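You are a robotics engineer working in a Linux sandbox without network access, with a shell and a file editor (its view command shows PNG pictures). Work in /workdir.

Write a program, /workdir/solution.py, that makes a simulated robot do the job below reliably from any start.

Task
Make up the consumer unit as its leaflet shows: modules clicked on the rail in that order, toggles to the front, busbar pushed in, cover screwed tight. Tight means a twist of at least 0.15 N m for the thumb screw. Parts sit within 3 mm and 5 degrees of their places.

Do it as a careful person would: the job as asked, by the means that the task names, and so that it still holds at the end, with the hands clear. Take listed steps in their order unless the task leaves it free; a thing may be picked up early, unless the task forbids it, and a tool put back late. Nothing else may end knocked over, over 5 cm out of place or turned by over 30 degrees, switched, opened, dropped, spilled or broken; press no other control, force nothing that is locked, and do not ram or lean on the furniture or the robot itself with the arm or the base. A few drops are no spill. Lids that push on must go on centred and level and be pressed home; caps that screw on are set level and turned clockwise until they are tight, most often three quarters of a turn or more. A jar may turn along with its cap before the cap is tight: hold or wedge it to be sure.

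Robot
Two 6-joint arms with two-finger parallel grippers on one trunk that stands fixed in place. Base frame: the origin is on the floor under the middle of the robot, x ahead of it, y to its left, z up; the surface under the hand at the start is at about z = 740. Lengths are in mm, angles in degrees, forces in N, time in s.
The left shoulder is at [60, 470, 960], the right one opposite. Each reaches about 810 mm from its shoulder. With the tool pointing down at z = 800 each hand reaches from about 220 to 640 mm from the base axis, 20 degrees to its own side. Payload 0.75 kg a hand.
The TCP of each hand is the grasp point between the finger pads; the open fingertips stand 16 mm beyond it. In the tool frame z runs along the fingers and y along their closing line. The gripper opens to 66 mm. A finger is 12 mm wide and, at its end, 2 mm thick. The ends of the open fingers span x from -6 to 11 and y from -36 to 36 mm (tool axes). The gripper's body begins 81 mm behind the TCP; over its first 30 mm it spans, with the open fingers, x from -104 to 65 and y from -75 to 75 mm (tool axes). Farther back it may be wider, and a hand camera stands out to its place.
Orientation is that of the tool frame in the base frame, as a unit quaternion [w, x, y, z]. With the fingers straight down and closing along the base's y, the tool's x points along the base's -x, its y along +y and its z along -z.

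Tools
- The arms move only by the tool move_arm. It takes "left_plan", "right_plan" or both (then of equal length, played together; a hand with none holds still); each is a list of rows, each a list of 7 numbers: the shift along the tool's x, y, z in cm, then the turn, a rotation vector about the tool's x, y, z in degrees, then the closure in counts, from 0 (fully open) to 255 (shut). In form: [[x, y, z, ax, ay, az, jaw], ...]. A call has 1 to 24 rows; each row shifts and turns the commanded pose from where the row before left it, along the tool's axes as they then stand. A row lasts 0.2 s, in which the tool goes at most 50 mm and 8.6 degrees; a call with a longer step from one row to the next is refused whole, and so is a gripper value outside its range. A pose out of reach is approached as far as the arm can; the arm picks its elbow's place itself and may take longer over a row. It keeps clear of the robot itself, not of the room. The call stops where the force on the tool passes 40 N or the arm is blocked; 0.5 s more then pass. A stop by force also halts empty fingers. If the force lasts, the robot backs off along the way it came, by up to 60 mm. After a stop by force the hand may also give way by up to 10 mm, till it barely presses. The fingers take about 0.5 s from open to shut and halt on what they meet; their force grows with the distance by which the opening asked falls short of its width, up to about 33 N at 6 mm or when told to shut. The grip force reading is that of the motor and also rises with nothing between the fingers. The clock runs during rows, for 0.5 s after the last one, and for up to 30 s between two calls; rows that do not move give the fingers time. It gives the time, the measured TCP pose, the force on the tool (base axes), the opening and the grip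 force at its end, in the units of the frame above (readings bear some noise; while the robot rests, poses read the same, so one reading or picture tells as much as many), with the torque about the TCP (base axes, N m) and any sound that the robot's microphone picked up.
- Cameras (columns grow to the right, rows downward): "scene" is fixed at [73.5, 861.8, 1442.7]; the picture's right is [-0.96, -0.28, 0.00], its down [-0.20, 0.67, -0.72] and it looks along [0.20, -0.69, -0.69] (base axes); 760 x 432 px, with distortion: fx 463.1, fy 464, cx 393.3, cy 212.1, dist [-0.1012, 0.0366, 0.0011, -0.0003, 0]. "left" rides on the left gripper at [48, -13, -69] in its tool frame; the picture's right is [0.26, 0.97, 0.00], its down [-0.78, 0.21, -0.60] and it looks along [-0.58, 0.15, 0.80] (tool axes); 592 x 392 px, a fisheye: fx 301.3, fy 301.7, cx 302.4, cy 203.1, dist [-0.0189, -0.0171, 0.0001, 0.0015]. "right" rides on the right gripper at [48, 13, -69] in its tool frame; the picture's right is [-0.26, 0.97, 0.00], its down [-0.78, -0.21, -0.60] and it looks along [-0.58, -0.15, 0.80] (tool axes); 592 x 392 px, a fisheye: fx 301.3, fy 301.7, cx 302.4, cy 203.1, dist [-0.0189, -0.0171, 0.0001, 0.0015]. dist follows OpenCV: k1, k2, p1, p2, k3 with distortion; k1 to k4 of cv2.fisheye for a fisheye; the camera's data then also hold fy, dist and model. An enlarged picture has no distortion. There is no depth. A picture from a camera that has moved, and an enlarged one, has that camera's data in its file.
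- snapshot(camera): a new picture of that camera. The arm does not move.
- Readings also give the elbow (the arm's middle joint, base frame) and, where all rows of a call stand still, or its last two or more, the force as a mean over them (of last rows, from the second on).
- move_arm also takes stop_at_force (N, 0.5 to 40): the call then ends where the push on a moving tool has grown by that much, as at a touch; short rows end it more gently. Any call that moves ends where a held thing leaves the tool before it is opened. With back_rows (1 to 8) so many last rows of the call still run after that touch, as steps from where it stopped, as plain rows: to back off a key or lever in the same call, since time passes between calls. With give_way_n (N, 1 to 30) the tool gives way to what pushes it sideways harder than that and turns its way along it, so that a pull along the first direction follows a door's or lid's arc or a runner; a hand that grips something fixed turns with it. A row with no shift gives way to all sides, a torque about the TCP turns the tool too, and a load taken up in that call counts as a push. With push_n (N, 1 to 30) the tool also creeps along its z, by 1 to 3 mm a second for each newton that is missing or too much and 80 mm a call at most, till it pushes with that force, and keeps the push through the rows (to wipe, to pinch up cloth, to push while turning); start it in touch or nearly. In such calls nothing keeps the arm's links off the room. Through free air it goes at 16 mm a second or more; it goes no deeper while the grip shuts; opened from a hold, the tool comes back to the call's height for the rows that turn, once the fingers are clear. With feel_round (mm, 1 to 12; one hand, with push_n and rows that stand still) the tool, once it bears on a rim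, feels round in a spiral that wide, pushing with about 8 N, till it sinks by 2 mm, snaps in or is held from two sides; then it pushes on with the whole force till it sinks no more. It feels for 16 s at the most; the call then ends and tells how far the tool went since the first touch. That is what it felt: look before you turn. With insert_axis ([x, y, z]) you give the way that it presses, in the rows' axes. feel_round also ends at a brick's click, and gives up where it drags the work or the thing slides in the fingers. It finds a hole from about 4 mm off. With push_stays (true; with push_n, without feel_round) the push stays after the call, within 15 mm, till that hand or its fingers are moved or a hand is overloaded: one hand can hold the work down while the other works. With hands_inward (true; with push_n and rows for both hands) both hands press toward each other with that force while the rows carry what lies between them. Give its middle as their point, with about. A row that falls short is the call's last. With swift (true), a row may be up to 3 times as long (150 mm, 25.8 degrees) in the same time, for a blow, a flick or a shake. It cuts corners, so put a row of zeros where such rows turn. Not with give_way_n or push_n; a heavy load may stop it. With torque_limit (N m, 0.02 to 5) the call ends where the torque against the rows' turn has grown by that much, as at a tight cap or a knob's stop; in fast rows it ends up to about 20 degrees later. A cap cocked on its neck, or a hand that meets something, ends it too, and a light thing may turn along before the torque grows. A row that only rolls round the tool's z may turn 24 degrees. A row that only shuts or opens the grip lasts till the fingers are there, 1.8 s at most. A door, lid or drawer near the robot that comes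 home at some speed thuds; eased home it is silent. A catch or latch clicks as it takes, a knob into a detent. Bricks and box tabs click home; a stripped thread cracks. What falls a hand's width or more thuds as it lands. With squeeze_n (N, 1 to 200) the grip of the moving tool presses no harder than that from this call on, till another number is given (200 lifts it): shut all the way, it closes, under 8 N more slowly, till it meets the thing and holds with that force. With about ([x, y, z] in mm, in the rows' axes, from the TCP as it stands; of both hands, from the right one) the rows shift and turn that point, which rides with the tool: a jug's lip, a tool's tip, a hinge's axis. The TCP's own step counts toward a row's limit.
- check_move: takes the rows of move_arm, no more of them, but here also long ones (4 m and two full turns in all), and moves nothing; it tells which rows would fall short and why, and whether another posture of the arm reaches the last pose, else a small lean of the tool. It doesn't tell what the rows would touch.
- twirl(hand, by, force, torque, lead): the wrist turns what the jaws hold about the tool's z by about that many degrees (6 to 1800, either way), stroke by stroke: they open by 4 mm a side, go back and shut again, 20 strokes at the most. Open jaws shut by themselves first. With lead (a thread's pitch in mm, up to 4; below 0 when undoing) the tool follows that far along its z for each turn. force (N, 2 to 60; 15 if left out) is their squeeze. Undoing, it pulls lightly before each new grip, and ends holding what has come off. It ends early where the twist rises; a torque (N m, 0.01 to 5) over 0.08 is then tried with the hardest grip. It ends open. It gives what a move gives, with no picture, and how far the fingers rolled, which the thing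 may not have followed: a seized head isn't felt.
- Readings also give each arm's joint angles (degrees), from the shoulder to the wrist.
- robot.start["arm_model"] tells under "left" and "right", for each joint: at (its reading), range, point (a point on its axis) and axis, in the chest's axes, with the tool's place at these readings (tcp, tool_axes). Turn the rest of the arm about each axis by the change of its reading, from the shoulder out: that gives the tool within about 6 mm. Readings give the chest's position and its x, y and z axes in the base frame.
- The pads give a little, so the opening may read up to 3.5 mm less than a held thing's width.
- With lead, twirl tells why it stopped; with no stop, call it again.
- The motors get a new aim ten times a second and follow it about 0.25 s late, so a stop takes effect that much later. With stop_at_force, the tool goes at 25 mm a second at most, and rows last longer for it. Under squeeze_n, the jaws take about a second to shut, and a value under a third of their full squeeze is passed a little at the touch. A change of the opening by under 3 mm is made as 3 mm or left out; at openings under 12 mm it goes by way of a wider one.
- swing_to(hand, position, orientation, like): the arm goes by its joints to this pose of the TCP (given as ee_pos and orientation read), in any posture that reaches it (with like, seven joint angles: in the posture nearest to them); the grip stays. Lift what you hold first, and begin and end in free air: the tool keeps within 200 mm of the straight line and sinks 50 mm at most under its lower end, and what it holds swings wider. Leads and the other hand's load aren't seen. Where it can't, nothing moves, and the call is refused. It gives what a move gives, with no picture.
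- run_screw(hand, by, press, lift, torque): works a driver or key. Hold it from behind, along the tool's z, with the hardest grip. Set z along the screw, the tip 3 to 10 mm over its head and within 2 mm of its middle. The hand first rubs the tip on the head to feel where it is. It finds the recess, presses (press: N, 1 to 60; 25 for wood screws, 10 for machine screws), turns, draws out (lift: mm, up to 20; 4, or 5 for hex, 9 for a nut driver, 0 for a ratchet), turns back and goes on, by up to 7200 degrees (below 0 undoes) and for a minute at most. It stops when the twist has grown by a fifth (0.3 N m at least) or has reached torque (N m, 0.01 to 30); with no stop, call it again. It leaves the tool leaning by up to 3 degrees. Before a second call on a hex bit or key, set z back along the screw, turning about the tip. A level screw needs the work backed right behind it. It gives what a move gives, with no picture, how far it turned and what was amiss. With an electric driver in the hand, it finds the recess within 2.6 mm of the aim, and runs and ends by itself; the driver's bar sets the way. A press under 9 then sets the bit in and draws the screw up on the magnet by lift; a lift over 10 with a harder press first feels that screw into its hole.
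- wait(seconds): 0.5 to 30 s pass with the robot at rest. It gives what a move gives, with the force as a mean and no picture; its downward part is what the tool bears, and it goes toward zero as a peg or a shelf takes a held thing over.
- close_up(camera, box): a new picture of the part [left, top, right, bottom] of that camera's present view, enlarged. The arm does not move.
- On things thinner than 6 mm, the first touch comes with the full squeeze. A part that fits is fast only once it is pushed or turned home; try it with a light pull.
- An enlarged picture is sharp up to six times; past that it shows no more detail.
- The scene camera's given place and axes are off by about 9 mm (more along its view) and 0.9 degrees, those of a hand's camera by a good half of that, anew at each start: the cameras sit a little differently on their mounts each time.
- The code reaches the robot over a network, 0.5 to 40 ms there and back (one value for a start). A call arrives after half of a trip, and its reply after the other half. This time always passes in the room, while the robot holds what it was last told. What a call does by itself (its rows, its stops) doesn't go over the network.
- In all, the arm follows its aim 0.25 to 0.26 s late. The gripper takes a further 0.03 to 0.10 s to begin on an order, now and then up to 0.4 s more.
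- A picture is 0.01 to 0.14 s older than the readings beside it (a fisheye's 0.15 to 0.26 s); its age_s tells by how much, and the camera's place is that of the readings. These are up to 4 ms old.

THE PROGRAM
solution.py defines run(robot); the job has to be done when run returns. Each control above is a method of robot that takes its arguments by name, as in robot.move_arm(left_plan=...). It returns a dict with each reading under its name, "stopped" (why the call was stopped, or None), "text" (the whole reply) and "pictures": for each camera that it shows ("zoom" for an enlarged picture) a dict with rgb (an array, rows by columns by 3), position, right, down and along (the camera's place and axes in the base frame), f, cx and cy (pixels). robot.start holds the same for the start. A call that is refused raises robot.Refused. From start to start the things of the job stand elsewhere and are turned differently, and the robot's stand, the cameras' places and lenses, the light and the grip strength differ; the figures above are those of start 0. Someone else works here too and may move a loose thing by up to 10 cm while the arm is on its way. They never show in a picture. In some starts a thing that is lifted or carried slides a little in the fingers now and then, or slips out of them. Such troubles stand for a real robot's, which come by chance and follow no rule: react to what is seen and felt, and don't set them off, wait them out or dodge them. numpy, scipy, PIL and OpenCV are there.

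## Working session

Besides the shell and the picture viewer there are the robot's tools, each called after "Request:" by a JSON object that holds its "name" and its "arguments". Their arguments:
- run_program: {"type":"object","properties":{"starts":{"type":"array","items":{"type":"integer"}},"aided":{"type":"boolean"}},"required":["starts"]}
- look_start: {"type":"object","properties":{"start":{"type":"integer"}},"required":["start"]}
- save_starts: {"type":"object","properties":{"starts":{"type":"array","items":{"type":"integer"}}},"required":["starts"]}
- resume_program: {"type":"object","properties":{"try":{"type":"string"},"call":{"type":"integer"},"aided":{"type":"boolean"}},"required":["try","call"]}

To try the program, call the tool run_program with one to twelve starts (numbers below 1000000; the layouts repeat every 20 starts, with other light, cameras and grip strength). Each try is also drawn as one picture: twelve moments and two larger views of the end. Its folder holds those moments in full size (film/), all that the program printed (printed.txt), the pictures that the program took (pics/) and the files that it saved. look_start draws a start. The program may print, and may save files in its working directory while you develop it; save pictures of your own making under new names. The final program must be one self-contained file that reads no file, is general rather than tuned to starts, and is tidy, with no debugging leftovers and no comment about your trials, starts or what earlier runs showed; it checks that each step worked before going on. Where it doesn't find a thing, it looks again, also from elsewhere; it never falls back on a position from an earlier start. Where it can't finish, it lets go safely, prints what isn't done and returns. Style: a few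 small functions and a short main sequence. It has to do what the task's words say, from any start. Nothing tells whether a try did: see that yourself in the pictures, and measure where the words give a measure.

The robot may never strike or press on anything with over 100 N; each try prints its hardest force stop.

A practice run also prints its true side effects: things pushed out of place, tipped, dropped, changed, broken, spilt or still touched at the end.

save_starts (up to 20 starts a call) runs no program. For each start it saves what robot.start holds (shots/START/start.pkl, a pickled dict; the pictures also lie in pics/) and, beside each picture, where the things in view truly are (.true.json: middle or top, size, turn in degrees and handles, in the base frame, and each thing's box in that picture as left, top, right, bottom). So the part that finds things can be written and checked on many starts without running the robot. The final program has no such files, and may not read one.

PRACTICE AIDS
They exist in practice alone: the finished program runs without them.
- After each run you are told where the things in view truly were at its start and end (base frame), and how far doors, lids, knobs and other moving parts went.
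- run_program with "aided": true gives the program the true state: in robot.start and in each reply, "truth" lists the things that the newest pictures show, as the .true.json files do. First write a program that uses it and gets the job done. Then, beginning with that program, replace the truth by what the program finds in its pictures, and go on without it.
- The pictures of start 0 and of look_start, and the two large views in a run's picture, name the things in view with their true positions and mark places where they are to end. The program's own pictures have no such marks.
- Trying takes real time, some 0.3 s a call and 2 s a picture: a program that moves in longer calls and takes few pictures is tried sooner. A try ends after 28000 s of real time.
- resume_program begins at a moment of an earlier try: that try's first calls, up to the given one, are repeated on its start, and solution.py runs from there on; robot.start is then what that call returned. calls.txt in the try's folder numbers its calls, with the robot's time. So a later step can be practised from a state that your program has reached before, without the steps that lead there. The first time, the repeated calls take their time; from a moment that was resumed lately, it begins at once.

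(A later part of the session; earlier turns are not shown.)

```bash
cd /workdir; cat src/parts.py src/detect.py
```

```text
from vis import *


# ---------------------------------------------------------------- the kit's parts
# Each has its origin under its middle, x along the rail to the right, y to the back, z up.

RAIL_Y, RAIL_TOP, WALL_TOP, RIB_TOP, POST_TOP = 15.0, 20.0, 21.8, 30.0, 60.0
POST_X, POST_Y = 85.0, -72.0
FOOT, SHOULDER, NOSE_TOP, NOSE = 5.5, 43.6, 63.3, 22.4
PITCH, SEAT_Z, TABLE, BOARD_HEIGHT = 18.0, 14.0, 740.0, 9.0
COVER_TOP, HANDLE_X, HANDLE_Y, HANDLE_TOP = 41.3, 117.2, 3.0, 57.4


def unit_shape():
    s = Shape()
    s.rect(-125, 125, -95, 95, WALL_TOP, 0.7, 5)
    s.rect(-121.3, 121.3, -91.3, 91.3, WALL_TOP, -0.7, 5)
    s.solid(-125, 125, -95, 95, 0, 4)
    s.solid(-105, 105, RAIL_Y - 17.3, RAIL_Y + 17.3, RAIL_TOP - 2, RAIL_TOP)
    for a in -1, 1:
        s.solid(a * 125, a * 121.3, -95, 95, 0, WALL_TOP)
        s.solid(-125, 125, a * 95, a * 91.3, 0, WALL_TOP)
        s.solid(a * POST_X - 5, a * POST_X + 5, POST_Y - 5, POST_Y + 5, 0, POST_TOP)
        s.ring(a * POST_X, POST_Y, POST_TOP, 6.9, 0.7)
        s.ring(a * POST_X, POST_Y, POST_TOP, 2.6, -1)
        s.block(a * 100.1, a * 103.9, RAIL_Y - 22.3, RAIL_Y + 22.3, RAIL_TOP, 32.9)
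        s.path([(-100, RAIL_Y + a * 17.3, RAIL_TOP), (100, RAIL_Y + a * 17.3, RAIL_TOP)], 0, 4)
        s.solid(a * 15, a * 95, 71, 81, 0, 20)
    for x in range(-90, 91, 20):
        s.rect(x - 6, x + 6, RAIL_Y - 2.5, RAIL_Y + 2.5, RAIL_TOP, -1, 2)
    for x in -35, 50:
        s.block(x - 3.5, x + 3.5, -75.8, -27.4, 4, RIB_TOP, 0.5, 4)
    return s


@lru_cache
def module_shape(poles, plain=False):
    s, w = Shape(), poles * PITCH / 2 - 0.3
    s.block(-w, w, -41, 41, FOOT, SHOULDER)
    s.block(-w, w, -NOSE, NOSE, SHOULDER, NOSE_TOP)
    for a in -1, 1:
        s.solid(-w, w, a * 18.2, a * 41, 0, FOOT)
        s.path([(-w, a * 41, 0), (w, a * 41, 0)])
        for x in -w, w:
            s.path([(x, a * 41, FOOT), (x, a * 41, 0), (x, a * 18.2, 0), (x, a * 18.2, FOOT), (x, 0, FOOT)])
    if not plain:
        for x, y in product(PITCH * (np.arange(poles) - (poles - 1) / 2), (-32.2, 32.2)):
            s.ring(x, y, SHOULDER + 0.1, 4.1, -1)
        s.rect(1 - w, w - 1, -20.4, 8.4, NOSE_TOP, -1, 2)
        s.block(2.4 - w, w - 2.4, -15.2, -7.6, NOSE_TOP, 72, 0, 2)
    return s


def busbar_shape():
    s = Shape()
    s.solid(-65, 65, -6.9, 6.9, 0, 13.6)
    s.rect(-64.6, 64.6, -6.6, 6.6, 14, 0, 2)
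    s.rect(-65, 65, -6.9, 6.9, 0.3, 0, 4)
    for x in PITCH * np.arange(-3, 4):
        s.path([(x + 2, 7, 7.3), (x + 2, 16.7, 7.3), (x - 2, 16.7, 7.3), (x - 2, 7, 7.3)], 0, 1.2)
    return s


def cover_shape():
    s = Shape()
    s.rect(-125, 125, -95, 95, COVER_TOP, 0.5, 5)
    s.rect(-125, 125, -95, 95, 0, 0, 8)
    s.rect(-100.7, 100.7, -9.2, 39.1, COVER_TOP, 0, 5)
    s.rect(-54.7, 54.7, -66.7, -53.3, COVER_TOP, -1, 3)
    s.solid(-125, 125, -95, -9.2, 0, COVER_TOP)
    s.solid(-125, 125, 39.1, 95, 0, COVER_TOP)
    for a in -1, 1:
        s.solid(a * 100.7, a * 125, -95, 95, 0, COVER_TOP)
        s.ring(a * POST_X, POST_Y, COVER_TOP, 3.75, -1)
        s.block(a * (HANDLE_X - 5), a * (HANDLE_X + 5), HANDLE_Y - 21, HANDLE_Y + 21, COVER_TOP, HANDLE_TOP, -0.5)
    return s


@lru_cache
def screw_shape():
    s = Shape()
    for r, z0, z1 in (2, 0, 12), (6.5, 12, 16), (11.45, 16, 27):
        s.cylinder(r, z0, z1)
    for r, z in (6.5, 12), (11.35, 16), (11.35, 26.9), (10.4, 28):
        s.ring(0, 0, z, r, 0, int(3 * r))
    return s


def finger_shape(width):
    """Both fingers in the tool's frame."""
    s = Shape()
    for a in -1, 1:
        def at(x, y, z):
            return x, a * (width / 2 + y), z
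        s.path([at(16.2, 4.7, -30), at(7.35, 0, 16.4)], 0, 2.3)
        s.path([at(7.35, 0, 16.4), at(-2.35, -0.15, 16.1)], 0, 0.9)
        s.path([at(-2.35, -0.15, 16.1), at(-18.85, 4.33, -30)], 0, 2.3)
        s.path([at(7.35, 1.5, 16.4), at(16.5, 21.9, -30)], 0, 2.3)
        s.path([at(1.1, 1.7, -1.5), at(6.6, 4.7, -30)], 0, 2.8)
    return s


def finger_blocker(width):
    s = Shape()
    for a in -1, 1:
        for up in range(6, 79, 6):
            s.solid(-3 - 0.36 * up, 8 + 0.2 * up, a * width / 2, a * (width / 2 + 2 + 0.45 * up), 16.5 - up, 22.5 - up)
    return s


@lru_cache
def hand_points(width):
    """Points on the fingers, and in their rail, the camera, its bracket and the wrist, in the tool's frame."""
    up = np.array([0, 5, 12, 25, 40, 60])
    fingers = [np.c_[x, a * (width / 2 + y), 16.4 - up]
               for a in (-1, 1) for x in (-2.5 - 0.36 * up, 7.5 + 0.2 * up) for y in (0 * up, 2 + 0.45 * up)]
    body = [product((-25, 0, 25), np.linspace(-78, 78, 7), (-81, -103)), product((44, 67), (-27, 0, 27), (-68, -100)),
            product((-52, -78, -104), (-26, 0, 26), [-104]), product([-118], (-26, 0, 26), (-120, -145)),
            product((-38, 0, 38), (-36, 36), range(-110, -241, -26))]
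    return np.vstack([*fingers, *map(list, body)])


def board_shape():
    """The kit's board, with its top at z = 0, its two racks and its block for the screws."""
    s = Shape()
    s.rect(-420, 420, -150, 150, 0, 0, 8)
    s.solid(-420, 420, -150, 150, -BOARD_HEIGHT, 0)
    s.solid(163, 412, 40, 110, 0, 14)
    s.solid(163, 367, -95, -25, 0, 14)
    s.block(60, 143, 100, 130, 0, 14)
    return s


Grasp = namedtuple('Grasp', 'pose span opening cost final')


def grasps(tip, along, lean, span, opening, cost=0.0, final=False):
    """The two grasps, one for each side of the camera, that have the fingertips at tip and the
    fingers' flats along a bearing, with the hand leaning that way."""
    return [Grasp(shift(*tip) @ turn(z=along) @ turn(y=lean) @ down((0, 0, 0), yaw) @ shift(-2.5, 0, -16.4),
                  span, opening, cost, final) for yaw in (180, 0)]


class Thing:
    """A part with the ways to grip it, its last known pose, and the poses in which it is found: its
    rests on the board and, besides these, its stands. Its twins are the motions that change nothing."""

    def __init__(self, name, shape, grasps=(), rests=(np.eye(4),), stands=(), twins=(np.eye(4),)):
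        self.name, self.shape, self.grasps, self.pose, self.lost = name, shape, grasps, None, True
        self.rests, self.stands, self.twins = rests, stands, np.array(twins)
        self.corners = box_corners(shape.P.min(0), shape.P.max(0))
        self.middle = self.corners.mean(0)
        self.size = norm(self.corners[-1] - self.middle)
        self.mishaps = defaultdict(int)         # by hand and grasp

    def tumbles(self):
        """Poses in which it may lie after a fall, leaning or lying on something else."""
        slopes, lifts = (range(0, 106, 15), (-4, 10)) if self.size < 62 else ((0, 12), (0, 12, 24, 36))
        turns = [turn(slope * np.cos(a), slope * np.sin(a)) for slope in slopes
                 for a in np.linspace(0, 2 * np.pi, int(24 * np.sin(np.radians(slope))) or 1, endpoint=False)]
        return [shift(z=lift - apply(T, self.shape.P)[:, 2].min()) @ T for T in turns for lift in lifts]


def module(name):
    poles = 2 if name in ('red', 'black') else 1
    w, ways = poles * PITCH / 2 - 0.3, []
    ways += grasps((3.5, 0, 49), 0, 0, 2 * NOSE, 62, 0, True)[:1] + grasps((0, 0, 48), 0, 0, 2 * NOSE, 62)[1:]
    for lean, z, cost in (22, 49, 1), (42, 50.5, 1.5), (55, 51, 2), (68, 52, 2), (90, 57.5, 5), (112, 59.5, 8):
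        for side in -1, 1:
            x = side * (max(w - 12, -2) if lean > 80 else -2)
            ways += grasps((x, 0, z), 0, side * lean, 2 * NOSE, 62, cost)
    for lean in 0, -22, 22, -45, 45:
        ways += grasps((0, 0, 40), 90, lean, 2 * w, 2 * w + 15, 3 + abs(lean) / 20)
    rests = [np.eye(4), shift(z=w) @ turn(y=90), shift(z=w) @ turn(y=-90)]
    return Thing(name, module_shape(poles, name == 'blank'), ways, rests)


def busbar():
    ways = [g for lean, x, opening in product((0, -20, 20, -38, 38), (-9, 9), (42, 19))
            for g in grasps((x, 0, 6), 0, lean, 13.5, opening, abs(lean) / 5 + 3 * (opening < 40), abs(lean) < 30)]
    return Thing('busbar', busbar_shape(), ways)


def cover():
    ways = [g for side in (-1, 1) for z, opening, cost in ((2.5, 30, 0), (5, 17, 3))
            for g in grasps((side * HANDLE_X, HANDLE_Y, COVER_TOP + z), side * 90, 0, 11.5, opening, cost, True)]
    return Thing('cover', cover_shape(), ways)


def screw():
    ways = [g for lean, x, z in [(0, 0, 18), (15, -1, 18), (30, -1.5, 18.5), (45, -2, 19.5), (60, -3, 20.5), (90, -4, 22),
                                 (120, -3, 23.5), (135, -2, 24.5), (150, -1.5, 25), (180, 0, 25)]
            for g in grasps((x, 0, z), 0, lean, 22.6, 36, min(lean, 90) / 15, lean < 65)]
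    ways += [g._replace(pose=turn(z=90) @ shift(z=22) @ turn(x=90) @ g.pose) for g in grasps((0, 0, 7), 0, 0, 13.5, 26, 9)]
    rests = [shift(z=11.5) @ turn(y=-90), shift(z=28) @ turn(y=180)]
    return Thing('screw', screw_shape(), ways, rests, [shift(z=2)], [turn(z=a) for a in range(0, 360, 15)])
from calib import *


# ---------------------------------------------------------------- finding things

class EdgeMaps:
    """The edges of several views, laid on level planes over a patch of the bench and sorted by bearing."""
    BINS, RIM = 12, 90

    def __init__(self, views, low, high, cell):
        self.low, self.cell, self.planes = np.array(low, float), cell, {}
        self.size = np.int32((high - self.low) / cell) + 1
        self.views = [(view, *self.outline(view)) for view in views]

    @staticmethod
    def outline(view):
        """The view's mask of what the hand leaves free, and rays to its edges and a step along them."""
        def rays(uv):
            return np.c_[(uv - view.centre) / view.f, np.ones(len(uv))] @ view.pose[:3, :3].T

        h, w = view.img.shape[:2]
        grid = np.stack(np.meshgrid(np.arange(4, w, 8), np.arange(4, h, 8)), -1)
        free = view.shows(view.pose[:3, 3] + 200 * rays(grid.reshape(-1, 2))).reshape(grid.shape[:2])
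        free = cv2.resize(cv2.erode(np.float32(free), np.ones((3, 3))), (w, h))
        slope = np.stack([cv2.Sobel(view.img, cv2.CV_32F, 1 - k, k) / 4 for k in (0, 1)], -1)
        slope = np.take_along_axis(slope, norm(slope, axis=3).argmax(2)[..., None, None], 2)[:, :, 0]
        v, u = np.nonzero(cv2.Canny(np.int16(1000 * slope[..., 0]), np.int16(1000 * slope[..., 1]), 35, 50, L2gradient=True) * (free > 0.5))
        size, along = norm(slope[v, u], axis=1), unit_vector(slope[v, u])[:, ::-1] * [1, -1]
        order = np.argsort(size)
        return free, rays(np.c_[u, v])[order], rays(np.c_[u, v] + along)[order], (size ** 2 / (size ** 2 + 0.08 ** 2))[order]

    def plane(self, z):
        """By bearing and cell, from 0 to 4: how well the views agree on an edge at this height."""
        if z not in self.planes:
            w, h = self.size + 2 * self.RIM
            origin = self.low - self.RIM * self.cell
            total, cover = np.zeros((self.BINS, h, w), np.float32), np.zeros((h, w), np.float32)
            for view, free, at, ahead, strength in self.views:
                eye = view.pose[:3, 3]
                a, b = ((eye + r * ((z - eye[2]) / r[:, 2:].clip(None, -0.2)) - [*origin, 0]) / self.cell for r in (at, ahead))
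                ok = ((a[:, :2] > 0) & (a[:, :2] < [w - 1, h - 1])).all(1) & (at[:, 2] < -0.2)
                bearing = np.arctan2(*(b - a)[ok, 1::-1].T) / np.pi * self.BINS
                marks = np.zeros_like(total)
                for k in np.floor(bearing), np.ceil(bearing):
                    marks[np.int32(k) % self.BINS, np.int32(a[ok, 1] + 0.5), np.int32(a[ok, 0] + 0.5)] = strength[ok]
                total += [cv2.dilate(m, np.ones((3, 3))) for m in marks]
                K = np.array([[view.f, 0, view.centre[0]], [0, view.f, view.centre[1]], [0, 0, 1]])
                H = K @ view.pose[:3, :3].T @ np.c_[np.eye(3, 2) * self.cell, [*origin, z] - eye]
                cover += cv2.warpPerspective(free, H, (int(w), int(h)), flags=cv2.WARP_INVERSE_MAP)
            total /= cover.clip(1)
            self.planes[z] = np.uint8((total - 0.6 * cv2.blur(total.mean(0), (5, 5))).clip(0, 0.8) * 5 + 0.5)
        return self.planes[z]

    def sweep(self, thing, level, tumbled=False):
        """The poses of the thing on a level, best first by the edges that they meet."""
        (w, h), shape = self.size, thing.shape
        best, which, poses = np.zeros((h, w), np.float32), np.zeros((h, w), int), []
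        for rest in thing.tumbles() if tumbled else [*thing.rests, *thing.stands]:
            rest = shift(*-apply(rest, thing.middle)[:2], level) @ rest
            P, D = apply(rest, shape.P), shape.D @ rest[:3, :3].T
            seen = np.flatnonzero(shape.seen_from(apply(inv(rest), [0, 0, level + 350])) & (np.abs(D[:, 2]) < 0.75))
            bearings = unit_vector(D[seen, :2])
            share = np.cumsum(1 / (np.abs(bearings @ bearings.T) > 0.9).sum(1) ** tumbled)
            seen = seen[np.searchsorted(share, np.linspace(0, share[-1], 60))]
            planes = [self.plane(z) for z in 2 * self.cell * np.round(P[seen, 2] / (2 * self.cell))]
            for yaw in np.linspace(0, 360, 2 * int(1.6 * norm(P[seen, :2], axis=1).max() / self.cell + 6), endpoint=False):
                cells = np.int32(apply(turn(z=yaw), P[seen])[:, :2] / self.cell + self.RIM + 0.5)
                bins = np.int32(np.round((np.degrees(np.arctan2(D[seen, 1], D[seen, 0])) + yaw) / 180 * self.BINS)) % self.BINS
                total = np.zeros((h, w), np.uint8)
                for plane, k, (i, j) in zip(planes, bins, cells):
                    total += plane[k, j:j + h, i:i + w]
                better = total > best
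                best[better], which[better] = total[better], len(poses)
                poses.append(turn(z=yaw) @ rest)
        rank = best + cv2.GaussianBlur(best, (0, 0), 1) / 240
        j, i = np.nonzero(rank == cv2.dilate(rank, np.ones((7, 7))))
        order = np.argsort(-rank[j, i])[:400]
        return [shift(*(self.low + self.cell * np.array([i, j]))) @ poses[which[j, i]] for j, i in zip(j[order], i[order])]


def lookalikes(thing, T):
    """A pose and those that may be taken for it: turned half round and, for the busbar, off by a tooth."""
    about = shift(*apply(T, thing.middle))
    return [about @ turn(z=a) @ inv(about) @ T @ shift(x) for a in (0, 180) for x in (0, -PITCH, PITCH)[:3 if thing.name == 'busbar' else 1]]


def spot(view, thing, near):
    """The best fit of a large thing within 250 mm of a point, in a view whose pose is only roughly known."""
    poses = EdgeMaps([view], near[:2] - 250, near[:2] + 250, 3.0).sweep(thing, near[2])[:3]
    return max((best_fit(view, thing.shape, T, (5, 5, 10, 3, 3, 2), tries=8) for pose in poses for T in lookalikes(thing, pose)),
               key=lambda r: r[1])


def confirm(views, thing, T, others):
    """Fits the thing near T in the views that show it. Gives its pose, its score and, best first, each view with its own fit."""
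    hull = apply(T, thing.corners)
    views = sorted(views, key=lambda view: norm(view.pose[:2, 3] - T[:2, 3]) / 1000 - view.shows(hull).mean())[:3]
    sights = [(view, thing.shape) for view in views if view.shows(hull).mean() > 0.45]
    if not sights:
        return T, 0.0, []
    for _ in range(3):
        before, frame = T, shift(*apply(T, thing.middle))
        T, score = fit(sights, T, leeway(T, (3, 3, 2, 5, 5, 5), frame), (8, 5, 3), others)
        if score < 0.5 or norm(gap(before, T)[3:]) < 3:
            break
    fits = [fit([sight], T, leeway(T, (2, 2, 1, 0.5, 0.5, 1), frame), (4, 3), others) for sight in sights]
    fits = sorted(zip(fits, sights), key=lambda r: -r[0][1])
    scores = [score for (_, score), _ in fits]
    return T, (scores[0] + sum(scores)) / (len(scores) + 1), [(view, G) for (G, _), (view, _) in fits]


HUES = {'red': (2, -1, -1), 'yellow': (3, 2, -5), 'green': (-1, 2, -1), 'blue': (-1, 0, 1)}
SHADES = {'screw': (box_corners((-4, -4, 20), (4, 4, 24)), -2.0, -0.4),
          'busbar': ([(x, 0, 10) for x in range(-56, 57, 16)], -0.9, -0.15),
          'blank': ([(0, y, 62) for y in (-15, -5, 5, 15)] + [(0, y, 42) for y in (-34, 34)], -0.35, 1.0)}


def in_shade(view, thing, T, others):
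    """Whether a colourless thing at T shows as the grey that it should be, against the picture's white."""
    if thing.name not in SHADES:
        return True
    points, darkest, brightest = SHADES[thing.name]
    P = apply(T, points)[view.shows(apply(T, points), others)]
    if 2 * len(P) < len(points):
        return False
    shade = np.median(view.sample(view.project(P)[None])[0], 0) - np.percentile(view.img[::8, ::8], 99, (0, 1))
    return darkest < shade.mean() < brightest and np.ptp(shade) < 0.27


def name_of(view, thing, T, others):
    """What a thing of this shape at T is, if the view tells: modules go by their toggles' colours."""
    if thing.name not in (*HUES, 'black', 'blank'):
        return thing.name
    half, _, top = thing.corners[-1]
    xs = (half - 5) * unit_vector(apply(inv(T), view.pose[:3, 3]))[0] + np.array([-1.5, 0, 1.5])
    toggle = apply(T, list(product(xs, [-12.4, -11.4, -10.4, *[11.4, 12.4, 13.4] * (thing.name == 'blank')], [top - 4])))
    body = apply(T, list(product(xs, np.linspace(10, 21, 6), [NOSE_TOP - 2])))
    if not view.shows(np.r_[toggle, body], others).all():
        return None
    toggle, body = (view.sample(view.project(P)[None])[0] for P in (toggle, body))
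    tint = toggle.mean(0) - np.percentile(body, 85, axis=0)
    name_of.tint = tint  # dev
    hues = unit_vector(np.array(list(HUES.values()))) @ tint
    if hues.max() > 0.13 - 0.1 * min(tint.mean(), 0):
        return list(HUES)[hues.argmax()]
    return 'black' if tint.mean() < -0.4 else 'blank'


def voted_name(seen, thing, others):
    """The name that most of the views give, or else the first of them."""
    names = [name_of(view, thing, T, others) for view, T in seen if in_shade(view, thing, T, others)]
    return max(filter(None, names), key=names.count, default=None)


def hole_votes(views, blank, near, others):
    """How many more views tell that the blank has its terminal's hole at its front than at its back."""
    votes = 0
    for view in views:
        T, score = fit([(view, blank.shape)], near, leeway(near, (3, 3, 1, 0.5, 0.5, 1)), (8, 5, 3), others)
        slant = unit_vector(apply(inv(T), view.pose[:3, 3]))[1]
        P = apply(T, list(product((-7, -2, 2, 7), [np.sign(slant) * 41], (21, 23, 25))))
        if score > 0.8 and abs(slant) > 0.27 and view.shows(P, others).all():
            contrast = view.sample(view.project(P)[None]).reshape(4, -1).mean(1) @ [0.5, -0.5, -0.5, 0.5]
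            votes += np.sign(slant) * (int(contrast < 0.01) - int(contrast > 0.07))
    return votes


def overlaps(thing, T, others):
    """Whether the thing at T would stand in the room of one of the others."""
    core = apply(T, thing.middle + np.r_[0.6 * (thing.corners - thing.middle), [[0, 0, 0]]])
    return any(((P > other.corners[0] - 1) & (P < other.corners[-1] + 1)).all(1).any()
               for other in others for P in [apply(inv(other.pose), core)])


def rested(thing, T, board):
    """The pose with the thing set level if it nearly is, and set on the board or the table if it nearly is."""
    def ground(P):
        return board.pose[2, 3] - BOARD_HEIGHT * (np.abs(apply(inv(board.pose), P)) > board.corners[-1] + 3)[..., :2].any(-1)

    middle, P = shift(*apply(T, thing.middle)), apply(T, thing.shape.P)
    height = (P[:, 2] - ground(P)).min()
    for rest in *thing.rests, *thing.stands:
        up = (T @ inv(rest))[:3, 2]
        if up[2] > np.cos(np.radians(20 if thing.name == 'screw' else 5)):
            T = middle @ swing(up, [0, 0, 1]) @ inv(middle) @ T
            height = (T @ inv(rest))[2, 3] - ground(middle[:3, 3])
    return shift(z=-height * (height < 8)) @ T
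```

```bash
cd /workdir; cat src/geo.py src/dbg.py stub.py src/head.txt build.py src/calib.py
```

```text
from collections import defaultdict, namedtuple
from functools import lru_cache
from itertools import islice, product

import cv2
import numpy as np
from numpy.linalg import norm
from scipy.optimize import least_squares
from scipy.spatial.transform import Rotation


# ---------------------------------------------------------------- rigid motions

def turn(x=0.0, y=0.0, z=0.0):
    """The 4x4 pose of a rotation vector in degrees."""
    T = np.eye(4)
    T[:3, :3] = cv2.Rodrigues(np.radians([x, y, z]).astype(float))[0]
    return T


def shift(x=0.0, y=0.0, z=0.0):
    T = np.eye(4)
    T[:3, 3] = x, y, z
    return T


def inv(T):
    out = np.eye(4)
    out[:3, :3] = T[:3, :3].T
    out[:3, 3] = -T[:3, :3].T @ T[:3, 3]
    return out


def apply(T, points):
    """The points as moved by a pose, or by each of a stack of poses."""
    moved = np.asarray(points, float) @ np.swapaxes(T[..., :3, :3], -1, -2)
    return moved + (T[:3, 3] if T.ndim == 2 else T[..., None, :3, 3])


def rotvec(T):
    return np.degrees(Rotation.from_matrix(T[:3, :3]).as_rotvec())


def gap(A, B):
    """Shift (mm) and turn (degrees) that lead from pose A to pose B, in the outer axes."""
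    return np.r_[B[:3, 3] - A[:3, 3], rotvec(B @ inv(A))]


def nudge(T, step):
    """The pose that lies at the given gap from T."""
    out = turn(*step[3:]) @ T
    out[:3, 3] = T[:3, 3] + step[:3]
    return out


def yaw_of(T):
    return np.degrees(np.arctan2(T[1, 0], T[0, 0]))


def levelled(T, z):
    return shift(*T[:2, 3], z) @ turn(z=yaw_of(T))


def box_corners(low, high):
    return np.array(list(product(*zip(low, high))), float)


def unit_vector(v):
    return v / np.linalg.norm(v, axis=-1, keepdims=True)


def swing(a, b):
    """The shortest turn that takes one unit vector to another."""
    axis = np.cross(a, b)
    return turn(*np.degrees(axis / (norm(axis) + 1e-12) * np.arctan2(norm(axis), np.dot(a, b))))


def down(place, yaw, tilt=0.0, roll=0.0):
    """The tool pointing down, its camera looking toward yaw; tilt swings the fingers that way."""
    return shift(*place) @ turn(z=yaw) @ turn(y=180 - tilt) @ turn(x=roll)
"""development hooks: logging of moves and overlays of fits"""
import pickle,time,os,sys,json
import vis,arm
from arm import *
np.set_printoptions(precision=2,suppress=True,linewidth=220)
N=[0]; cv2.setNumThreads(0)
def draw(view,items,others=(),scale=1):
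    im=np.ascontiguousarray((255*(view.rgb[:,:,::-1]/255.)**.8).astype(np.uint8))
    for shape,T in items:
        m=edge_marks(view,shape,T,[o for o in list(items)+list(others) if o[1] is not T],3)
        if not len(m[0]): continue
        w=edge_rows(view,T,m,0.9)[:,1]
        for p,ww in zip(view.project(apply(T,m[0])),w): cv2.circle(im,(int(round(p[0]*16)),int(round(p[1]*16))),16,(0,255,0) if ww>.4 else (255,0,255),-1,cv2.LINE_AA,4)
    return im
def show(view,items,tag='',others=()):
    N[0]+=1; os.makedirs('ov',exist_ok=True)
    cv2.imwrite(f'ov/{N[0]:03d}_{tag}.jpg',draw(view,items,others),[1,88]); return N[0]
def truth(robot,name,k=0):
    t=[t for t in robot.start['truth'] if t['name']==name][k]
    return shift(*t['centre'][:2],t['foot_top_z'][0])@turn(z=t['yaw'])
def pv(T): return np.r_[T[:3,3],rotvec(T@turn(z=-yaw_of(T)))[:2],yaw_of(T)]
class Cap(Exception): pass
class Proxy:
    """counts calls, logs replies"""
    def __init__(s,robot,n=0): s.r=robot; s.n=n; s.cap=1e9; s.start=robot.start; s.Refused=robot.Refused; s.f=open('calls.log','w'); s.g=open('truth.log','w')
    def __getattr__(s,name):
        def f(**kw):
            t=time.time(); r=getattr(s.r,name)(**kw); s.n+=1
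            if name=='close_up' and r.get('truth'): s.truth=r['truth']; print(json.dumps([s.n,N[0],r['truth']]),file=s.g,flush=True)
            if name not in('close_up','snapshot','check_move'):
                h=kw.get('hand') or ('left' if 'left_plan' in kw else 'right' if 'right_plan' in kw else 'left')
                extra={k:v for k,v in r.items() if not k.startswith(('left','right','chest','stopped in','stops so')) and k not in('t','text','pictures','truth') and v}
                opts={k:(len(v) if k.endswith('plan') else v) for k,v in kw.items()}
                print(s.n,r['t'],name,opts,r[h+'_ee_pos'],'F',r[h+'_wrist_force'],'M',r[h+'_ft_torque'],'w',r[h+'_grip_width'],r[h+'_grip_force'],extra or '',file=s.f,flush=True)
                if r['t']>s.cap: s.cap=1e9; raise Cap()
            return r
        return f
LOGF=[]
def log(*a):
    if not LOGF: LOGF.append(open('dev.log','w'))
    print(*a,file=LOGF[0],flush=True)
class Pk(pickle.Pickler):
    def persistent_id(s,o): return 'robot' if isinstance(o,Proxy) else None
def checkpoint(robot,name,state):
    with open(f'ck_{name}.pkl','wb') as f: pickle.dump((robot.n,N[0]),f); Pk(f).dump(state)
    log('CHECKPOINT',name,'call',robot.n)
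def restore(robot,path):
    class U(pickle.Unpickler):
        def persistent_load(s,p): return robot
    with open(path,'rb') as f:
        robot.n,N[0]=pickle.load(f); return U(f).load()
def pic(path):
    import json
    j=json.load(open(path+'.json')); j['rgb']=cv2.imread(path+'.png')[:,:,::-1]
    return View(j,camera_pose(j))
def parfit(views,make,par,names,Ts,spread,rounds=3,step=.4):
    """coordinate search on shape parameters; one pose per view"""
    par=dict(par)
    def sc(p):
        sh=make(**p); out=[fit([(v,sh)],T,spread,(5,3)) for v,T in zip(views,Ts)]
        return np.mean([o[1] for o in out]),[o[0] for o in out]
    best,Ts=sc(par)
    for r in range(rounds):
        for n in names:
            for d in (step,-step,3*step,-3*step):
                while True:
                    p=dict(par); p[n]+=d; s,T2=sc(p)
                    if s>best+1e-4: best,par,Ts=s,p,T2
                    else: break
        step/=2
    return par,best,Ts
KEPT=[]
def keep(tag,a,v):
    KEPT.append(dict(tag=tag,hand=a.hand,pose=v.pose,tool=a.pose,width=a.width,rgb=v.rgb,f=v.f,c=v.centre)); return len(KEPT)
import sys; sys.path.insert(0,'/workdir/src')
from exp import *
def run(robot): work(robot,leaf=True)
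"""Makes up a consumer unit: clicks its modules on the rail, pushes the busbar in and screws the cover on.

Parts are found by fitting their edges in the hand cameras' pictures. The left hand does the fitting;
the right hand brings it the parts that it cannot reach. Lengths are in mm, angles in degrees.
"""
"""builds the single-file program from src/ ; usage: python3 build.py out.py"""
import re,sys
LOCAL='geo vis parts arm calib detect plan bench job'.split()
out=[]
for m in LOCAL:
    lines=open(f'/workdir/src/{m}.py').read().split('\n')
    lines=[l for l in lines if not l.rstrip().endswith('# dev') and not re.match(r'from (%s) import \*'%'|'.join(LOCAL),l)]
    out.append('\n'.join(lines).strip('\n'))
head=open('/workdir/src/head.txt').read()
open(sys.argv[1],'w').write(head+'\n\n\n'.join(out)+'\n')
from arm import *


# ---------------------------------------------------------------- calibration

def measure_fingers(arm):
    """Finds where the camera truly sits on the hand, from the fingers' edges."""
    sights = []
    for width in 25, 66:
        arm.grip(width)
        view = arm.picture([150, 90, 450, 390])
        view.pose, view.blockers = arm.read_mount, []
        sights.append((view, finger_shape(arm.width)))
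    spread = 7, 5, 8, 0.4, 0.4, 0.4
    T, score = fit(sights, best_fit(*sights[0], np.eye(4), spread, tries=200)[0], np.diag(spread), anchor=np.eye(4))
    arm.mount = inv(T) @ arm.read_mount
    return score


def outlooks(arm, target, height, rng):
    """Random tool poses, with their joint angles, that see the target from about that height, clear of the fingers."""
    ray = arm.mount[:3, :3] @ unit_vector(np.array([0, -0.33, 1]))
    for far in np.linspace(0, 1, 1500):
        eye = target + rng.uniform(-1, 1, 3) * [110 + 100 * far, 90 + 600 * far, 35 + 50 * far] + [0, 0, height + 50 * far]
        T = down((0, 0, 0), rng.uniform(-110, 110))
        T = swing(T[:3, :3] @ ray, unit_vector(target - eye)) @ T
        T[:3, 3] = eye - apply(T, arm.mount[:3, 3])
        near = norm(T[:3, 3] - 200 * T[:3, 2] - arm.chain.points[1]) < 575
        q = arm.postures(T) if near and T[2, 2] < 0.6 * far - 0.8 and 240 < T[0, 3] < 480 else np.zeros(6)
        if q[2] > 35 and q[4] > 25 and abs(q[3]) < 70 and abs(q[5]) < 110:
            yield T, q


def varied_outlooks(arm, target, rng):
    """Five outlooks with postures as unlike as can be, in an order of short ways."""
    found = list(islice(outlooks(arm, target, 290, rng), 30))
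    chosen = found[:1]
    while len(chosen) < min(5, len(found)):
        chosen.append(max(found, key=lambda a: min(norm((a[1] - b[1]) * [1, 1, 1, 1, 1, 0.6]) for b in chosen)))
    return [T for T, q in sorted(chosen, key=lambda a: a[1][5] * np.sign(-arm.q[5]))]


def overview(arm, target, rng):
    """Goes to a handy outlook and takes a wide picture of the target; gives a list that is empty where there is none."""
    found = list(islice(outlooks(arm, target, 360, rng), 12))
    if found:
        arm.go(min(found, key=lambda a: norm(a[1] - arm.q) + 0.5 * norm((a[0] @ arm.mount)[:2, 3] - target[:2]))[0])
    return [arm.picture([130, 0, 470, 260]) for _ in found[:1]]


def solve_offsets(arm, seen, T, known):
    """Sets the joint offsets so that the sightings (joints, pose in the tool) agree on one level
    pose near T, which may shift unless it is known. Gives that pose and the worst miss."""
    spread = np.r_[1.5, 1, 1, 2.5, 2.5, 4, [0.7] * 3, [0.25] * 3, np.array([50, 50, 8, 10]) * (0.01 if known else 1)]

    def misses(x):
        arm.offset, arm.flange = x[:6], nudge(np.eye(4), x[6:12])
        level = nudge(T, np.r_[x[12:15], 0, 0, x[15]])
        return level, np.array([gap(level, arm.pose_at(q) @ S) for q, S in seen]) / [0.7, 0.7, 0.7, 0.2, 0.2, 0.2]

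    x = least_squares(lambda x: np.r_[misses(x)[1].ravel(), x / spread], np.zeros(16)).x
    level, miss = misses(x)
    return level, np.abs(miss).max()
```

```bash
cd /workdir; cat src/vis.py src/exp.py; cat tmp/smoke.py; cat tmp/m1.py tmp/s1.py tmp/tr.py
```

```text
from geo import *


# ---------------------------------------------------------------- pictures and edge fits

class View:
    """An enlarged picture, its camera's pose, and the (shape, pose) pairs that may hide things."""

    def __init__(self, pic, pose, blockers=()):
        self.rgb = np.asarray(pic['rgb'])
        self.img = cv2.GaussianBlur(np.log(self.rgb.astype(np.float32) + 25), (0, 0), 0.8)
        self.f, self.centre = pic['f'], np.array([pic['cx'], pic['cy']])
        self.pose, self.blockers = pose, list(blockers)

    def project(self, P):
        P = (P - self.pose[:3, 3]) @ self.pose[:3, :3]
        return P[..., :2] / np.maximum(P[..., 2:], 1e-3) * self.f + self.centre

    def inside(self, uv):
        return ((uv > 3) & (uv < np.array(self.rgb.shape[1::-1]) - 4)).all(-1)

    def sample(self, uv):
        return cv2.remap(self.img, uv.astype(np.float32), None, cv2.INTER_LINEAR, borderMode=cv2.BORDER_REPLICATE)

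    def shows(self, P, others=()):
        """Which of the points are in the picture and not hidden."""
        ok = self.inside(self.project(P))
        for shape, T in [*self.blockers, *others]:
            back = inv(T)
            ok[ok] = ~shape.hides(apply(back, P[ok]), apply(back, self.pose[:3, 3]), 0.6)
        return ok


class Shape:
    """Edge samples and solid boxes of a thing. Loops run anticlockwise as seen; their tone tells
    whether the inside is darker (-1), brighter (+1), either (0), or by which colour it differs.
    Samples on a round face carry its normal and count only where they lie on the outline."""

    def __init__(self):
        self.P, self.D, self.N, self.tone = np.zeros((4, 0, 3))
        self.boxes = np.zeros((0, 2, 3))

    def add(self, P, D, tone, normal=0.0):
        self.P = np.r_[self.P, P]
        self.D = np.r_[self.D, np.broadcast_to(D, P.shape)]
        self.N = np.r_[self.N, np.broadcast_to(normal, P.shape)]
        self.tone = np.r_[self.tone, np.broadcast_to(tone if np.ndim(tone) else np.array([0.5, 0.5, 1]) * tone, P.shape)]

    def path(self, points, tone=0, step=2.5, normal=0.0):
        points = np.array(points, float)
            n = max(1, int(norm(b - a) / step))
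            self.add(a + np.outer((np.arange(n) + 1) / (n + 1), b - a), unit_vector(b - a), tone, normal)

    def rect(self, x0, x1, y0, y1, z, tone=0, step=2.5):
        self.path([(x0, y0, z), (x1, y0, z), (x1, y1, z), (x0, y1, z), (x0, y0, z)], tone, step)

    def ring(self, x, y, z, r, tone=0, n=12):
        a = np.arange(n) * 2 * np.pi / n
        self.add(np.c_[x + r * np.cos(a), y + r * np.sin(a), z + 0 * a], np.c_[-np.sin(a), np.cos(a), 0 * a], tone)

    def solid(self, x0, x1, y0, y1, z0, z1):
        self.boxes = np.r_[self.boxes, [np.sort([[x0, y0, z0], [x1, y1, z1]], axis=0)]]

    def block(self, x0, x1, y0, y1, z0, z1, tone=0, step=2.5):
        """A solid box with its top and upright edges."""
        self.solid(x0, x1, y0, y1, z0, z1)
        self.rect(*sorted([x0, x1]), *sorted([y0, y1]), z1, tone, step)
        for x in x0, x1:
            for y in y0, y1:
                self.path([(x, y, z0), (x, y, z1)], 0, step)

    def cylinder(self, r, z0, z1, step=1.5):
        for a in np.radians(np.arange(0, 360, 15)):
            x, y = r * np.cos(a), r * np.sin(a)
            self.path([(x, y, z0), (x, y, z1)], 0, step, np.array([x, y, 0]) / r)
            if x > 0.01 and y > 0.01:
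                self.solid(-0.95 * x, 0.95 * x, -0.95 * y, 0.95 * y, z0, z1)

    def join(self, other, offset):
        """Takes in another shape that has been fixed to this one at an offset."""
        self.add(other.P + offset, other.D, other.tone, other.N)
        self.boxes = np.r_[self.boxes, other.boxes + offset]
        buried = ((self.P[:, None] > self.boxes[:, 0] + 0.2) & (self.P[:, None] < self.boxes[:, 1] - 0.2)).all(2).any(1)
        self.P, self.D, self.N, self.tone = (a[~buried] for a in (self.P, self.D, self.N, self.tone))

    def solids(self):
        """The same shape without its edges."""
        bare = Shape()
        bare.boxes = self.boxes
        return bare

    def hides(self, P, eye, grow):
        """Which points lie behind one of the boxes, as seen from the eye."""
        ray = (eye - P)[:, None] + 1e-9
        a, b = (self.boxes[:, 0] - grow - P[:, None]) / ray, (self.boxes[:, 1] + grow - P[:, None]) / ray
        near, far = np.minimum(a, b).max(2), np.maximum(a, b).min(2)
        return ((near < far) & (far > 0) & (near < 1)).any(1)

    def seen_from(self, eye):
        """Which samples face the eye."""
        on_outline = np.abs((self.N * unit_vector(eye - self.P)).sum(1)) < 0.14
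        return on_outline & ~self.hides(self.P, eye, -0.15)


def visible(view, shape, T, others):
    """Which samples of the shape at T the view shows."""
    ok = shape.seen_from(apply(inv(T), view.pose[:3, 3]))
    ok[ok] = view.shows(apply(T, shape.P[ok]), others)
    return ok


def edge_marks(view, shape, T, others, reach):
    """For each visible sample: its place on the shape, the edge's normal in the picture, and the
    places along that normal and the strengths of the three best edges within reach pixels."""
    ok = visible(view, shape, T, others)
    uv = view.project(apply(T, shape.P))
    along = view.project(apply(T, shape.P + 0.5 * shape.D)) - uv
    length = norm(along, axis=1)
    ok &= length > 0.25 * np.median(length)
    if not ok.any():
        return np.zeros((0, 3)), np.zeros((0, 2)), np.zeros((0, 3)), np.zeros((0, 3))
    uv, along, tone = uv[ok], along[ok] / length[ok, None], shape.tone[ok, None]
    normal = np.c_[along[:, 1], -along[:, 0]]
    steps = np.arange(-reach - 2, reach + 3)
    line = uv[:, None] + steps[:, None] * normal[:, None]
    profile = sum(view.sample(line + s * along[:, None]) for s in (-2, 0, 2)) / 3
    slope = profile[:, 2:] - profile[:, :-2]
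    size = norm(slope, axis=2)
    left, mid, right = size[:, :-2], size[:, 1:-1], size[:, 2:]
    strength = ((mid >= left) & (mid > right)) * mid ** 2 / (mid ** 2 + 0.06 ** 2) * (0.7 + np.minimum(mid, 0.3))
    strength = strength * np.where((slope[:, 1:-1] * tone).sum(2) < 0, 1 - np.abs(tone).max(2), 1)
    place = steps[2:-2] + 0.5 * (left - right) / np.minimum(left - 2 * mid + right, -1e-6)
    best = np.argsort(-strength / (1 + (steps[2:-2] / (2 * reach)) ** 2), axis=1)[:, :3]
    place = np.take_along_axis(place, best, 1) + (uv * normal).sum(1, keepdims=True)
    return shape.P[ok], normal, place, np.take_along_axis(strength, best, 1)


def edge_rows(view, T, marks, sigma):
    """Soft matches of samples to their edges: miss in pixels, weight, and pixels per gap of T."""
    P, normal, place, strength = marks
    P = apply(T, P)
    now = (view.project(P) * normal).sum(1)
    miss = place - now[:, None]
    w = strength * np.exp(-0.5 * np.minimum((miss / sigma) ** 2, 60))
    total = w.sum(1)
    slope = np.stack([(view.project(P + 0.05 * e) * normal).sum(1) - now for e in np.eye(3)], 1) / 0.05
    return np.c_[(w * miss).sum(1) / (total + 1e-12), total / (total + 0.25),
                 slope, np.radians(np.cross(P - T[:3, 3], slope))]


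def leeway(T, spread, frame=None):
    """The gaps of T that go with a spread in mm and degrees along and about a frame's axes, as columns."""
    frame = shift(*T[:3, 3]) if frame is None else frame
    A = np.kron(np.eye(2), frame[:3, :3])
    A[:3, 3:] = np.radians(np.cross(frame[:3, :3].T, T[:3, 3] - frame[:3, 3])).T
    return A * spread


def fit(sights, T, loose, reaches=(10, 5, 3), others=(), anchor=None):
    """Refines a pose T on the edges in (view, shape) pairs. It is drawn toward the anchor, the
    less the more leeway it has. Gives the pose and the share of edges found."""
    anchor = T if anchor is None else anchor
    stiff = np.linalg.inv(loose @ loose.T)

    def rows(sigma):
        return np.vstack([edge_rows(view, T, m, sigma) for (view, _), m in zip(sights, marks)])

    for reach in reaches:
        marks = [edge_marks(view, shape, T, others, reach) for view, shape in sights]
        if sum(len(m[0]) for m in marks) < 15:
            return T, 0.0
        for sigma in np.geomspace(0.6 * reach, max(0.7, 0.2 * reach), 4):
            r = rows(sigma)
            weighed = r[:, 2:].T * r[:, 1] / (1.5 * sigma) ** 2 * min(1, 400 / reach / len(r))
            T = nudge(T, np.linalg.solve(weighed @ r[:, 2:] + stiff, weighed @ r[:, 0] + stiff @ gap(T, anchor)))
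    return T, rows(0.9)[:, 1].mean() / 0.8 - 0.004 * gap(T, anchor) @ stiff @ gap(T, anchor)


def best_fit(view, shape, T, spread, frame=None, tries=12, others=()):
    """The best of several fits that start round T; a clearly good one ends the search. A fit
    gains nothing by hiding the shape."""
    loose, best, expected = leeway(T, spread, frame), (T, 0.0), visible(view, shape, T, others).sum()
    for i, step in enumerate(np.random.default_rng(0).normal(size=(tries, 6)) @ loose.T):
        found, score = fit([(view, shape)], nudge(T, 0.8 * step * (i > 0)), loose, (20, 10, 5, 3), others, T)
        score *= min(1, visible(view, shape, found, others).sum() / (0.8 * expected + 1))
        best = max(best, (found, score), key=lambda r: r[1])
        if best[1] > 0.88:
            break
    return best
from dbg import *
from job import *
ORDER=[n for n,x in MODULES]
def new(robot): return Bench(robot,[cover(),*map(module,ORDER),busbar(),screw(),screw()])
def refresh(b):
    for t in b.loose:
        n=busbar() if t.name=='busbar' else cover() if t.name=='cover' else screw() if t.name=='screw' else module(t.name)
        t.__dict__.update({k:v for k,v in n.__dict__.items() if k not in('pose','lost')})
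    b.__dict__.setdefault('shunned',[])
    return b
def work(robot,ck=None,last=99,leaf=False,cap=1900):
    """runs the job from the start or from a checkpoint file (named by the steps done)"""
    robot=Proxy(robot); robot.cap=robot.start['t']+cap; first=int(ck.split('_')[-1][:-4]) if ck else 0
    b=refresh(restore(robot,'/workdir/runs/'+ck)) if ck else new(robot)
    try:
        if not ck: b.use(b.left)
        if leaf:
            L=b.left; L.go(down(apply(b.unit.pose,[50,110,290]),0,30)); cv2.imwrite('leaf.jpg',L.picture([140,0,470,260]).rgb[::-1,::-1,::-1])
        for i,(what,*step) in list(enumerate(plan_of_work()))[first:last]:
            log('STEP',i,what); attempt(b,*step); checkpoint(robot,str(i+1),b)
            if KEPT: pickle.dump((KEPT,b.unit.pose,robot.start.get('truth')),open(f'log{i}.pkl','wb')); KEPT.clear()
        log('DONE',b.working.reply['t'],'cpu',time.process_time())
    except Trouble as e:
        print('NOT DONE',what,e); log('FAILED',what)
    except Cap:
        print('CAP',what); log('CAP',what); return
    finally:
        if KEPT: pickle.dump((KEPT,b.unit.pose,robot.start.get('truth')),open('log99.pkl','wb'))
    if last==99: clear_away(b)
"""runs the whole job on a kinematic fake robot, with perception mocked: catches python errors"""
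from d4 import *
import job,bench as BB
class Fake:
    class Refused(Exception): pass
    def __init__(s,start,rng): s.start=start; s.t=0; s.rng=rng; s.st={}; s.seat=None
    def attach(s,b):
        s.b=b
        for a in b.arms: s.st[a.hand]=dict(cmd=a.chain.tool.copy(),q=a.chain.home.copy(),w=66.,a=a)
    def reply(s,heard=None):
        r={'t':s.t,'stopped':None,'heard':heard}
        for h,st in s.st.items():
            T=st['cmd']; q=st['a'].chain.solve(T,st['q']); assert q is not None; st['q']=q
            x,y,z,w=Rotation.from_matrix(T[:3,:3]).as_quat()
            r.update({h+'_ee_pos':T[:3,3].tolist(),h+'_orientation':[w,x,y,z],h+'_joint angles':np.insert(q,2,0).tolist(),h+'_grip_width':st['w'],h+'_grip_force':0,h+'_wrist_force':[0,0,0],h+'_ft_torque':[0,0,s.rng.choice([.03,.3],p=[.5,.5])]})
        return r
    def move_arm(s,left_plan=None,right_plan=None,push_n=None,insert_axis=None,**kw):
        h='left' if left_plan else 'right'; rows=left_plan or right_plan; st=s.st[h]; assert 1<=len(rows)<=24
        for r in rows:
            assert norm(r[:3])<=5 and (norm(r[3:6])<=8.6 or (norm(r[:5])==0 and abs(r[5])<=24)),r
            st['cmd']=st['cmd']@shift(*np.array(r[:3])*10)@turn(*r[3:6]); st['q']=st['a'].chain.solve(st['cmd'],st['q'])
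            st['w']=s.span if r[6]==255 else float(np.interp(r[6],[0,90,170,255],[65.9,42.9,21.9,0]))
        s.t+=.2*len(rows)+.5
        if s.rng.random()<.003: r=s.reply(); r['stopped']='fake'; return r
        return s.reply('snap' if s.rng.random()<.05 else None)
    def close_up(s,camera,box):
        assert 0<=box[0]<box[2]<=592 and 0<=box[1]<box[3]<=392,box
        st=s.st[camera]; T=st['cmd']@st['a'].read_mount
        return {'pictures':{'zoom':dict(rgb=np.zeros((8,8,3),np.uint8),position=T[:3,3],right=T[:3,0],down=T[:3,1],along=T[:3,2],f=1,cx=1,cy=1)}}
for nm in sys.argv[1:]:
    b,tr,C=setup(nm,24); rng=np.random.default_rng(1); F=Fake(b.left.robot.start,rng); F.attach(b)
    for a in b.arms: a.robot=F; a.reply=F.reply(); a.band=lambda q:(np.zeros(6),np.zeros(6)); a.strain=lambda q,f:np.zeros(6)
    b.calibrated=list(b.arms); b.working=b.left
    def track(view,thing,T,*a):
        if rng.random()<.02: return T,.3
        if thing.name=='screw' and not any(thing is t for t in b.loose): return T@shift(z=-3),.9
        return T@shift(*rng.normal(size=2)*.3),.9
    BB.track=track; dbg.show=lambda *a:0
    def survey(s):
        for t in s.unit,*s.loose: t.lost=False
    Bench.survey=survey
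    if not hasattr(job,'take0'): job.take0=job.take; job.init0=Seat.__init__
    def take(b,a,th,g): F.span=g.span; job.take0(b,a,th,g)
    job.take=take
    def init(s,*a): job.init0(s,*a); F.seat=s
    Seat.__init__=init
    Seat.holds0=getattr(Seat,'holds0',Seat.holds); Seat.holds=lambda s:s.holds0() or rng.random()<.5
    t=time.time()
    for what,*step in plan_of_work()[1:]:
        log('STEP',what)
        try: attempt(b,*step)
        except Trouble as e: print('FAILED',what,e); break
    clear_away(b); print(nm,'sim',F.t,'real',time.time()-t)
import re,glob,sys
import numpy as np
for d in sorted(glob.glob(sys.argv[1]+'_start*')):
    L=open(d+'/dev.log').read().split('\n'); name=None
    for i,l in enumerate(L):
        if l.startswith('STEP'): name=l.split()[4] if 'click' in l else None
        if name and l.startswith(' bear 3') and ' 2.2 ' in l:
            out=[]
            prev=[x for x in L[:i] if x.startswith(' off')][-1]
            v=np.array(re.findall(r'\[([^\]]*)\]',prev)[0].split(),float); out.append('%4.1f %4.1f |'%(v[0],v[1]))
            j=i
            while L[j].startswith((' bear',' press')):
                b=re.findall(r'\[([^\]]*)\]',L[j]); v=np.array(b[-2].split(),float)
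                s=L[j].rsplit(']',1)[1].split(); s=s[0] if s and s[0][0].isalpha() else ''
                out.append('%s%5.1f%5.1f%5.1f %s|'%('' if 'bear' in L[j] else 'P',v[0],v[1],v[2],s.replace('snap','S').replace('pop','p'))); j+=1
            print(d[-2:],'%-6s'%name,*out)
import re,glob,sys,json
import numpy as np
np.set_printoptions(precision=1,suppress=True,linewidth=200)
for d in sorted(glob.glob(sys.argv[1]+'_start*')):
    L=open(d+'/dev.log').read().split('\n')
    T={}
    for l in open(d+'/truth.log'):
        n,k,tr=json.loads(l); T[k+1]=tr
    on=False; print(d); cnt=0
    for i,l in enumerate(L):
        if l.startswith('STEP'): on='stand the' in l; x=85 if 'right' in l else -85
        if on and l.startswith(' off') and 'refind unit' in L[i-1]:
            k=int(L[i-1].split()[-1]); tr=T.get(k) or T.get(k-1)
            off=np.array(re.findall(r'\[([^\]]*)\]',l)[0].split(),float)
            u=[t for t in tr if t['name']=='consumer unit']; c=[t for t in tr if t['name']=='unit cover']
            s=max([t for t in tr if t['name']=='thumb screw'],key=lambda t:t['centre'][2])
            if not u or off[2]>18: continue
            u=u[0]; a=np.radians(u['yaw']); R=np.array([[np.cos(a),np.sin(a)],[-np.sin(a),np.cos(a)]])
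            p=R@(np.array(s['centre'][:2])-u['centre'][:2])-[x,-72]
            cc=R@(np.array(c[0]['centre'][:2])-u['centre'][:2])
            nxt=[np.array(re.findall(r'\[([^\]]*)\]',m)[-2].split(),float)[:3] for m in L[i+1:i+5] if m.startswith((' bear',' press'))]
            cnt+=1
            if cnt<9: print('  x',x,'est',off[:3],'true',np.r_[p,s['foot_top_z'][0]-749-57],'tilt',s['tilt'],'cover',cc,c[0]['yaw']-u['yaw'],c[0]['foot_top_z'],'|',*nxt)
import sys,json
# usage: tr.py run_start name from to   (overlay numbers)
d,name,a,b=sys.argv[1],sys.argv[2],int(sys.argv[3]),int(sys.argv[4]); last=None
for l in open(f'/workdir/runs/{d}/truth.log'):
    n,kk,tr=json.loads(l)
    if a<=kk+1<=b:
        o=[(t['name'][-8:],t['centre'],t['yaw'],t['tilt']) for t in tr if any(x in t['name'] for x in name.split(','))]
        if o!=last: print(n,kk+1,*o)
        last=o
```

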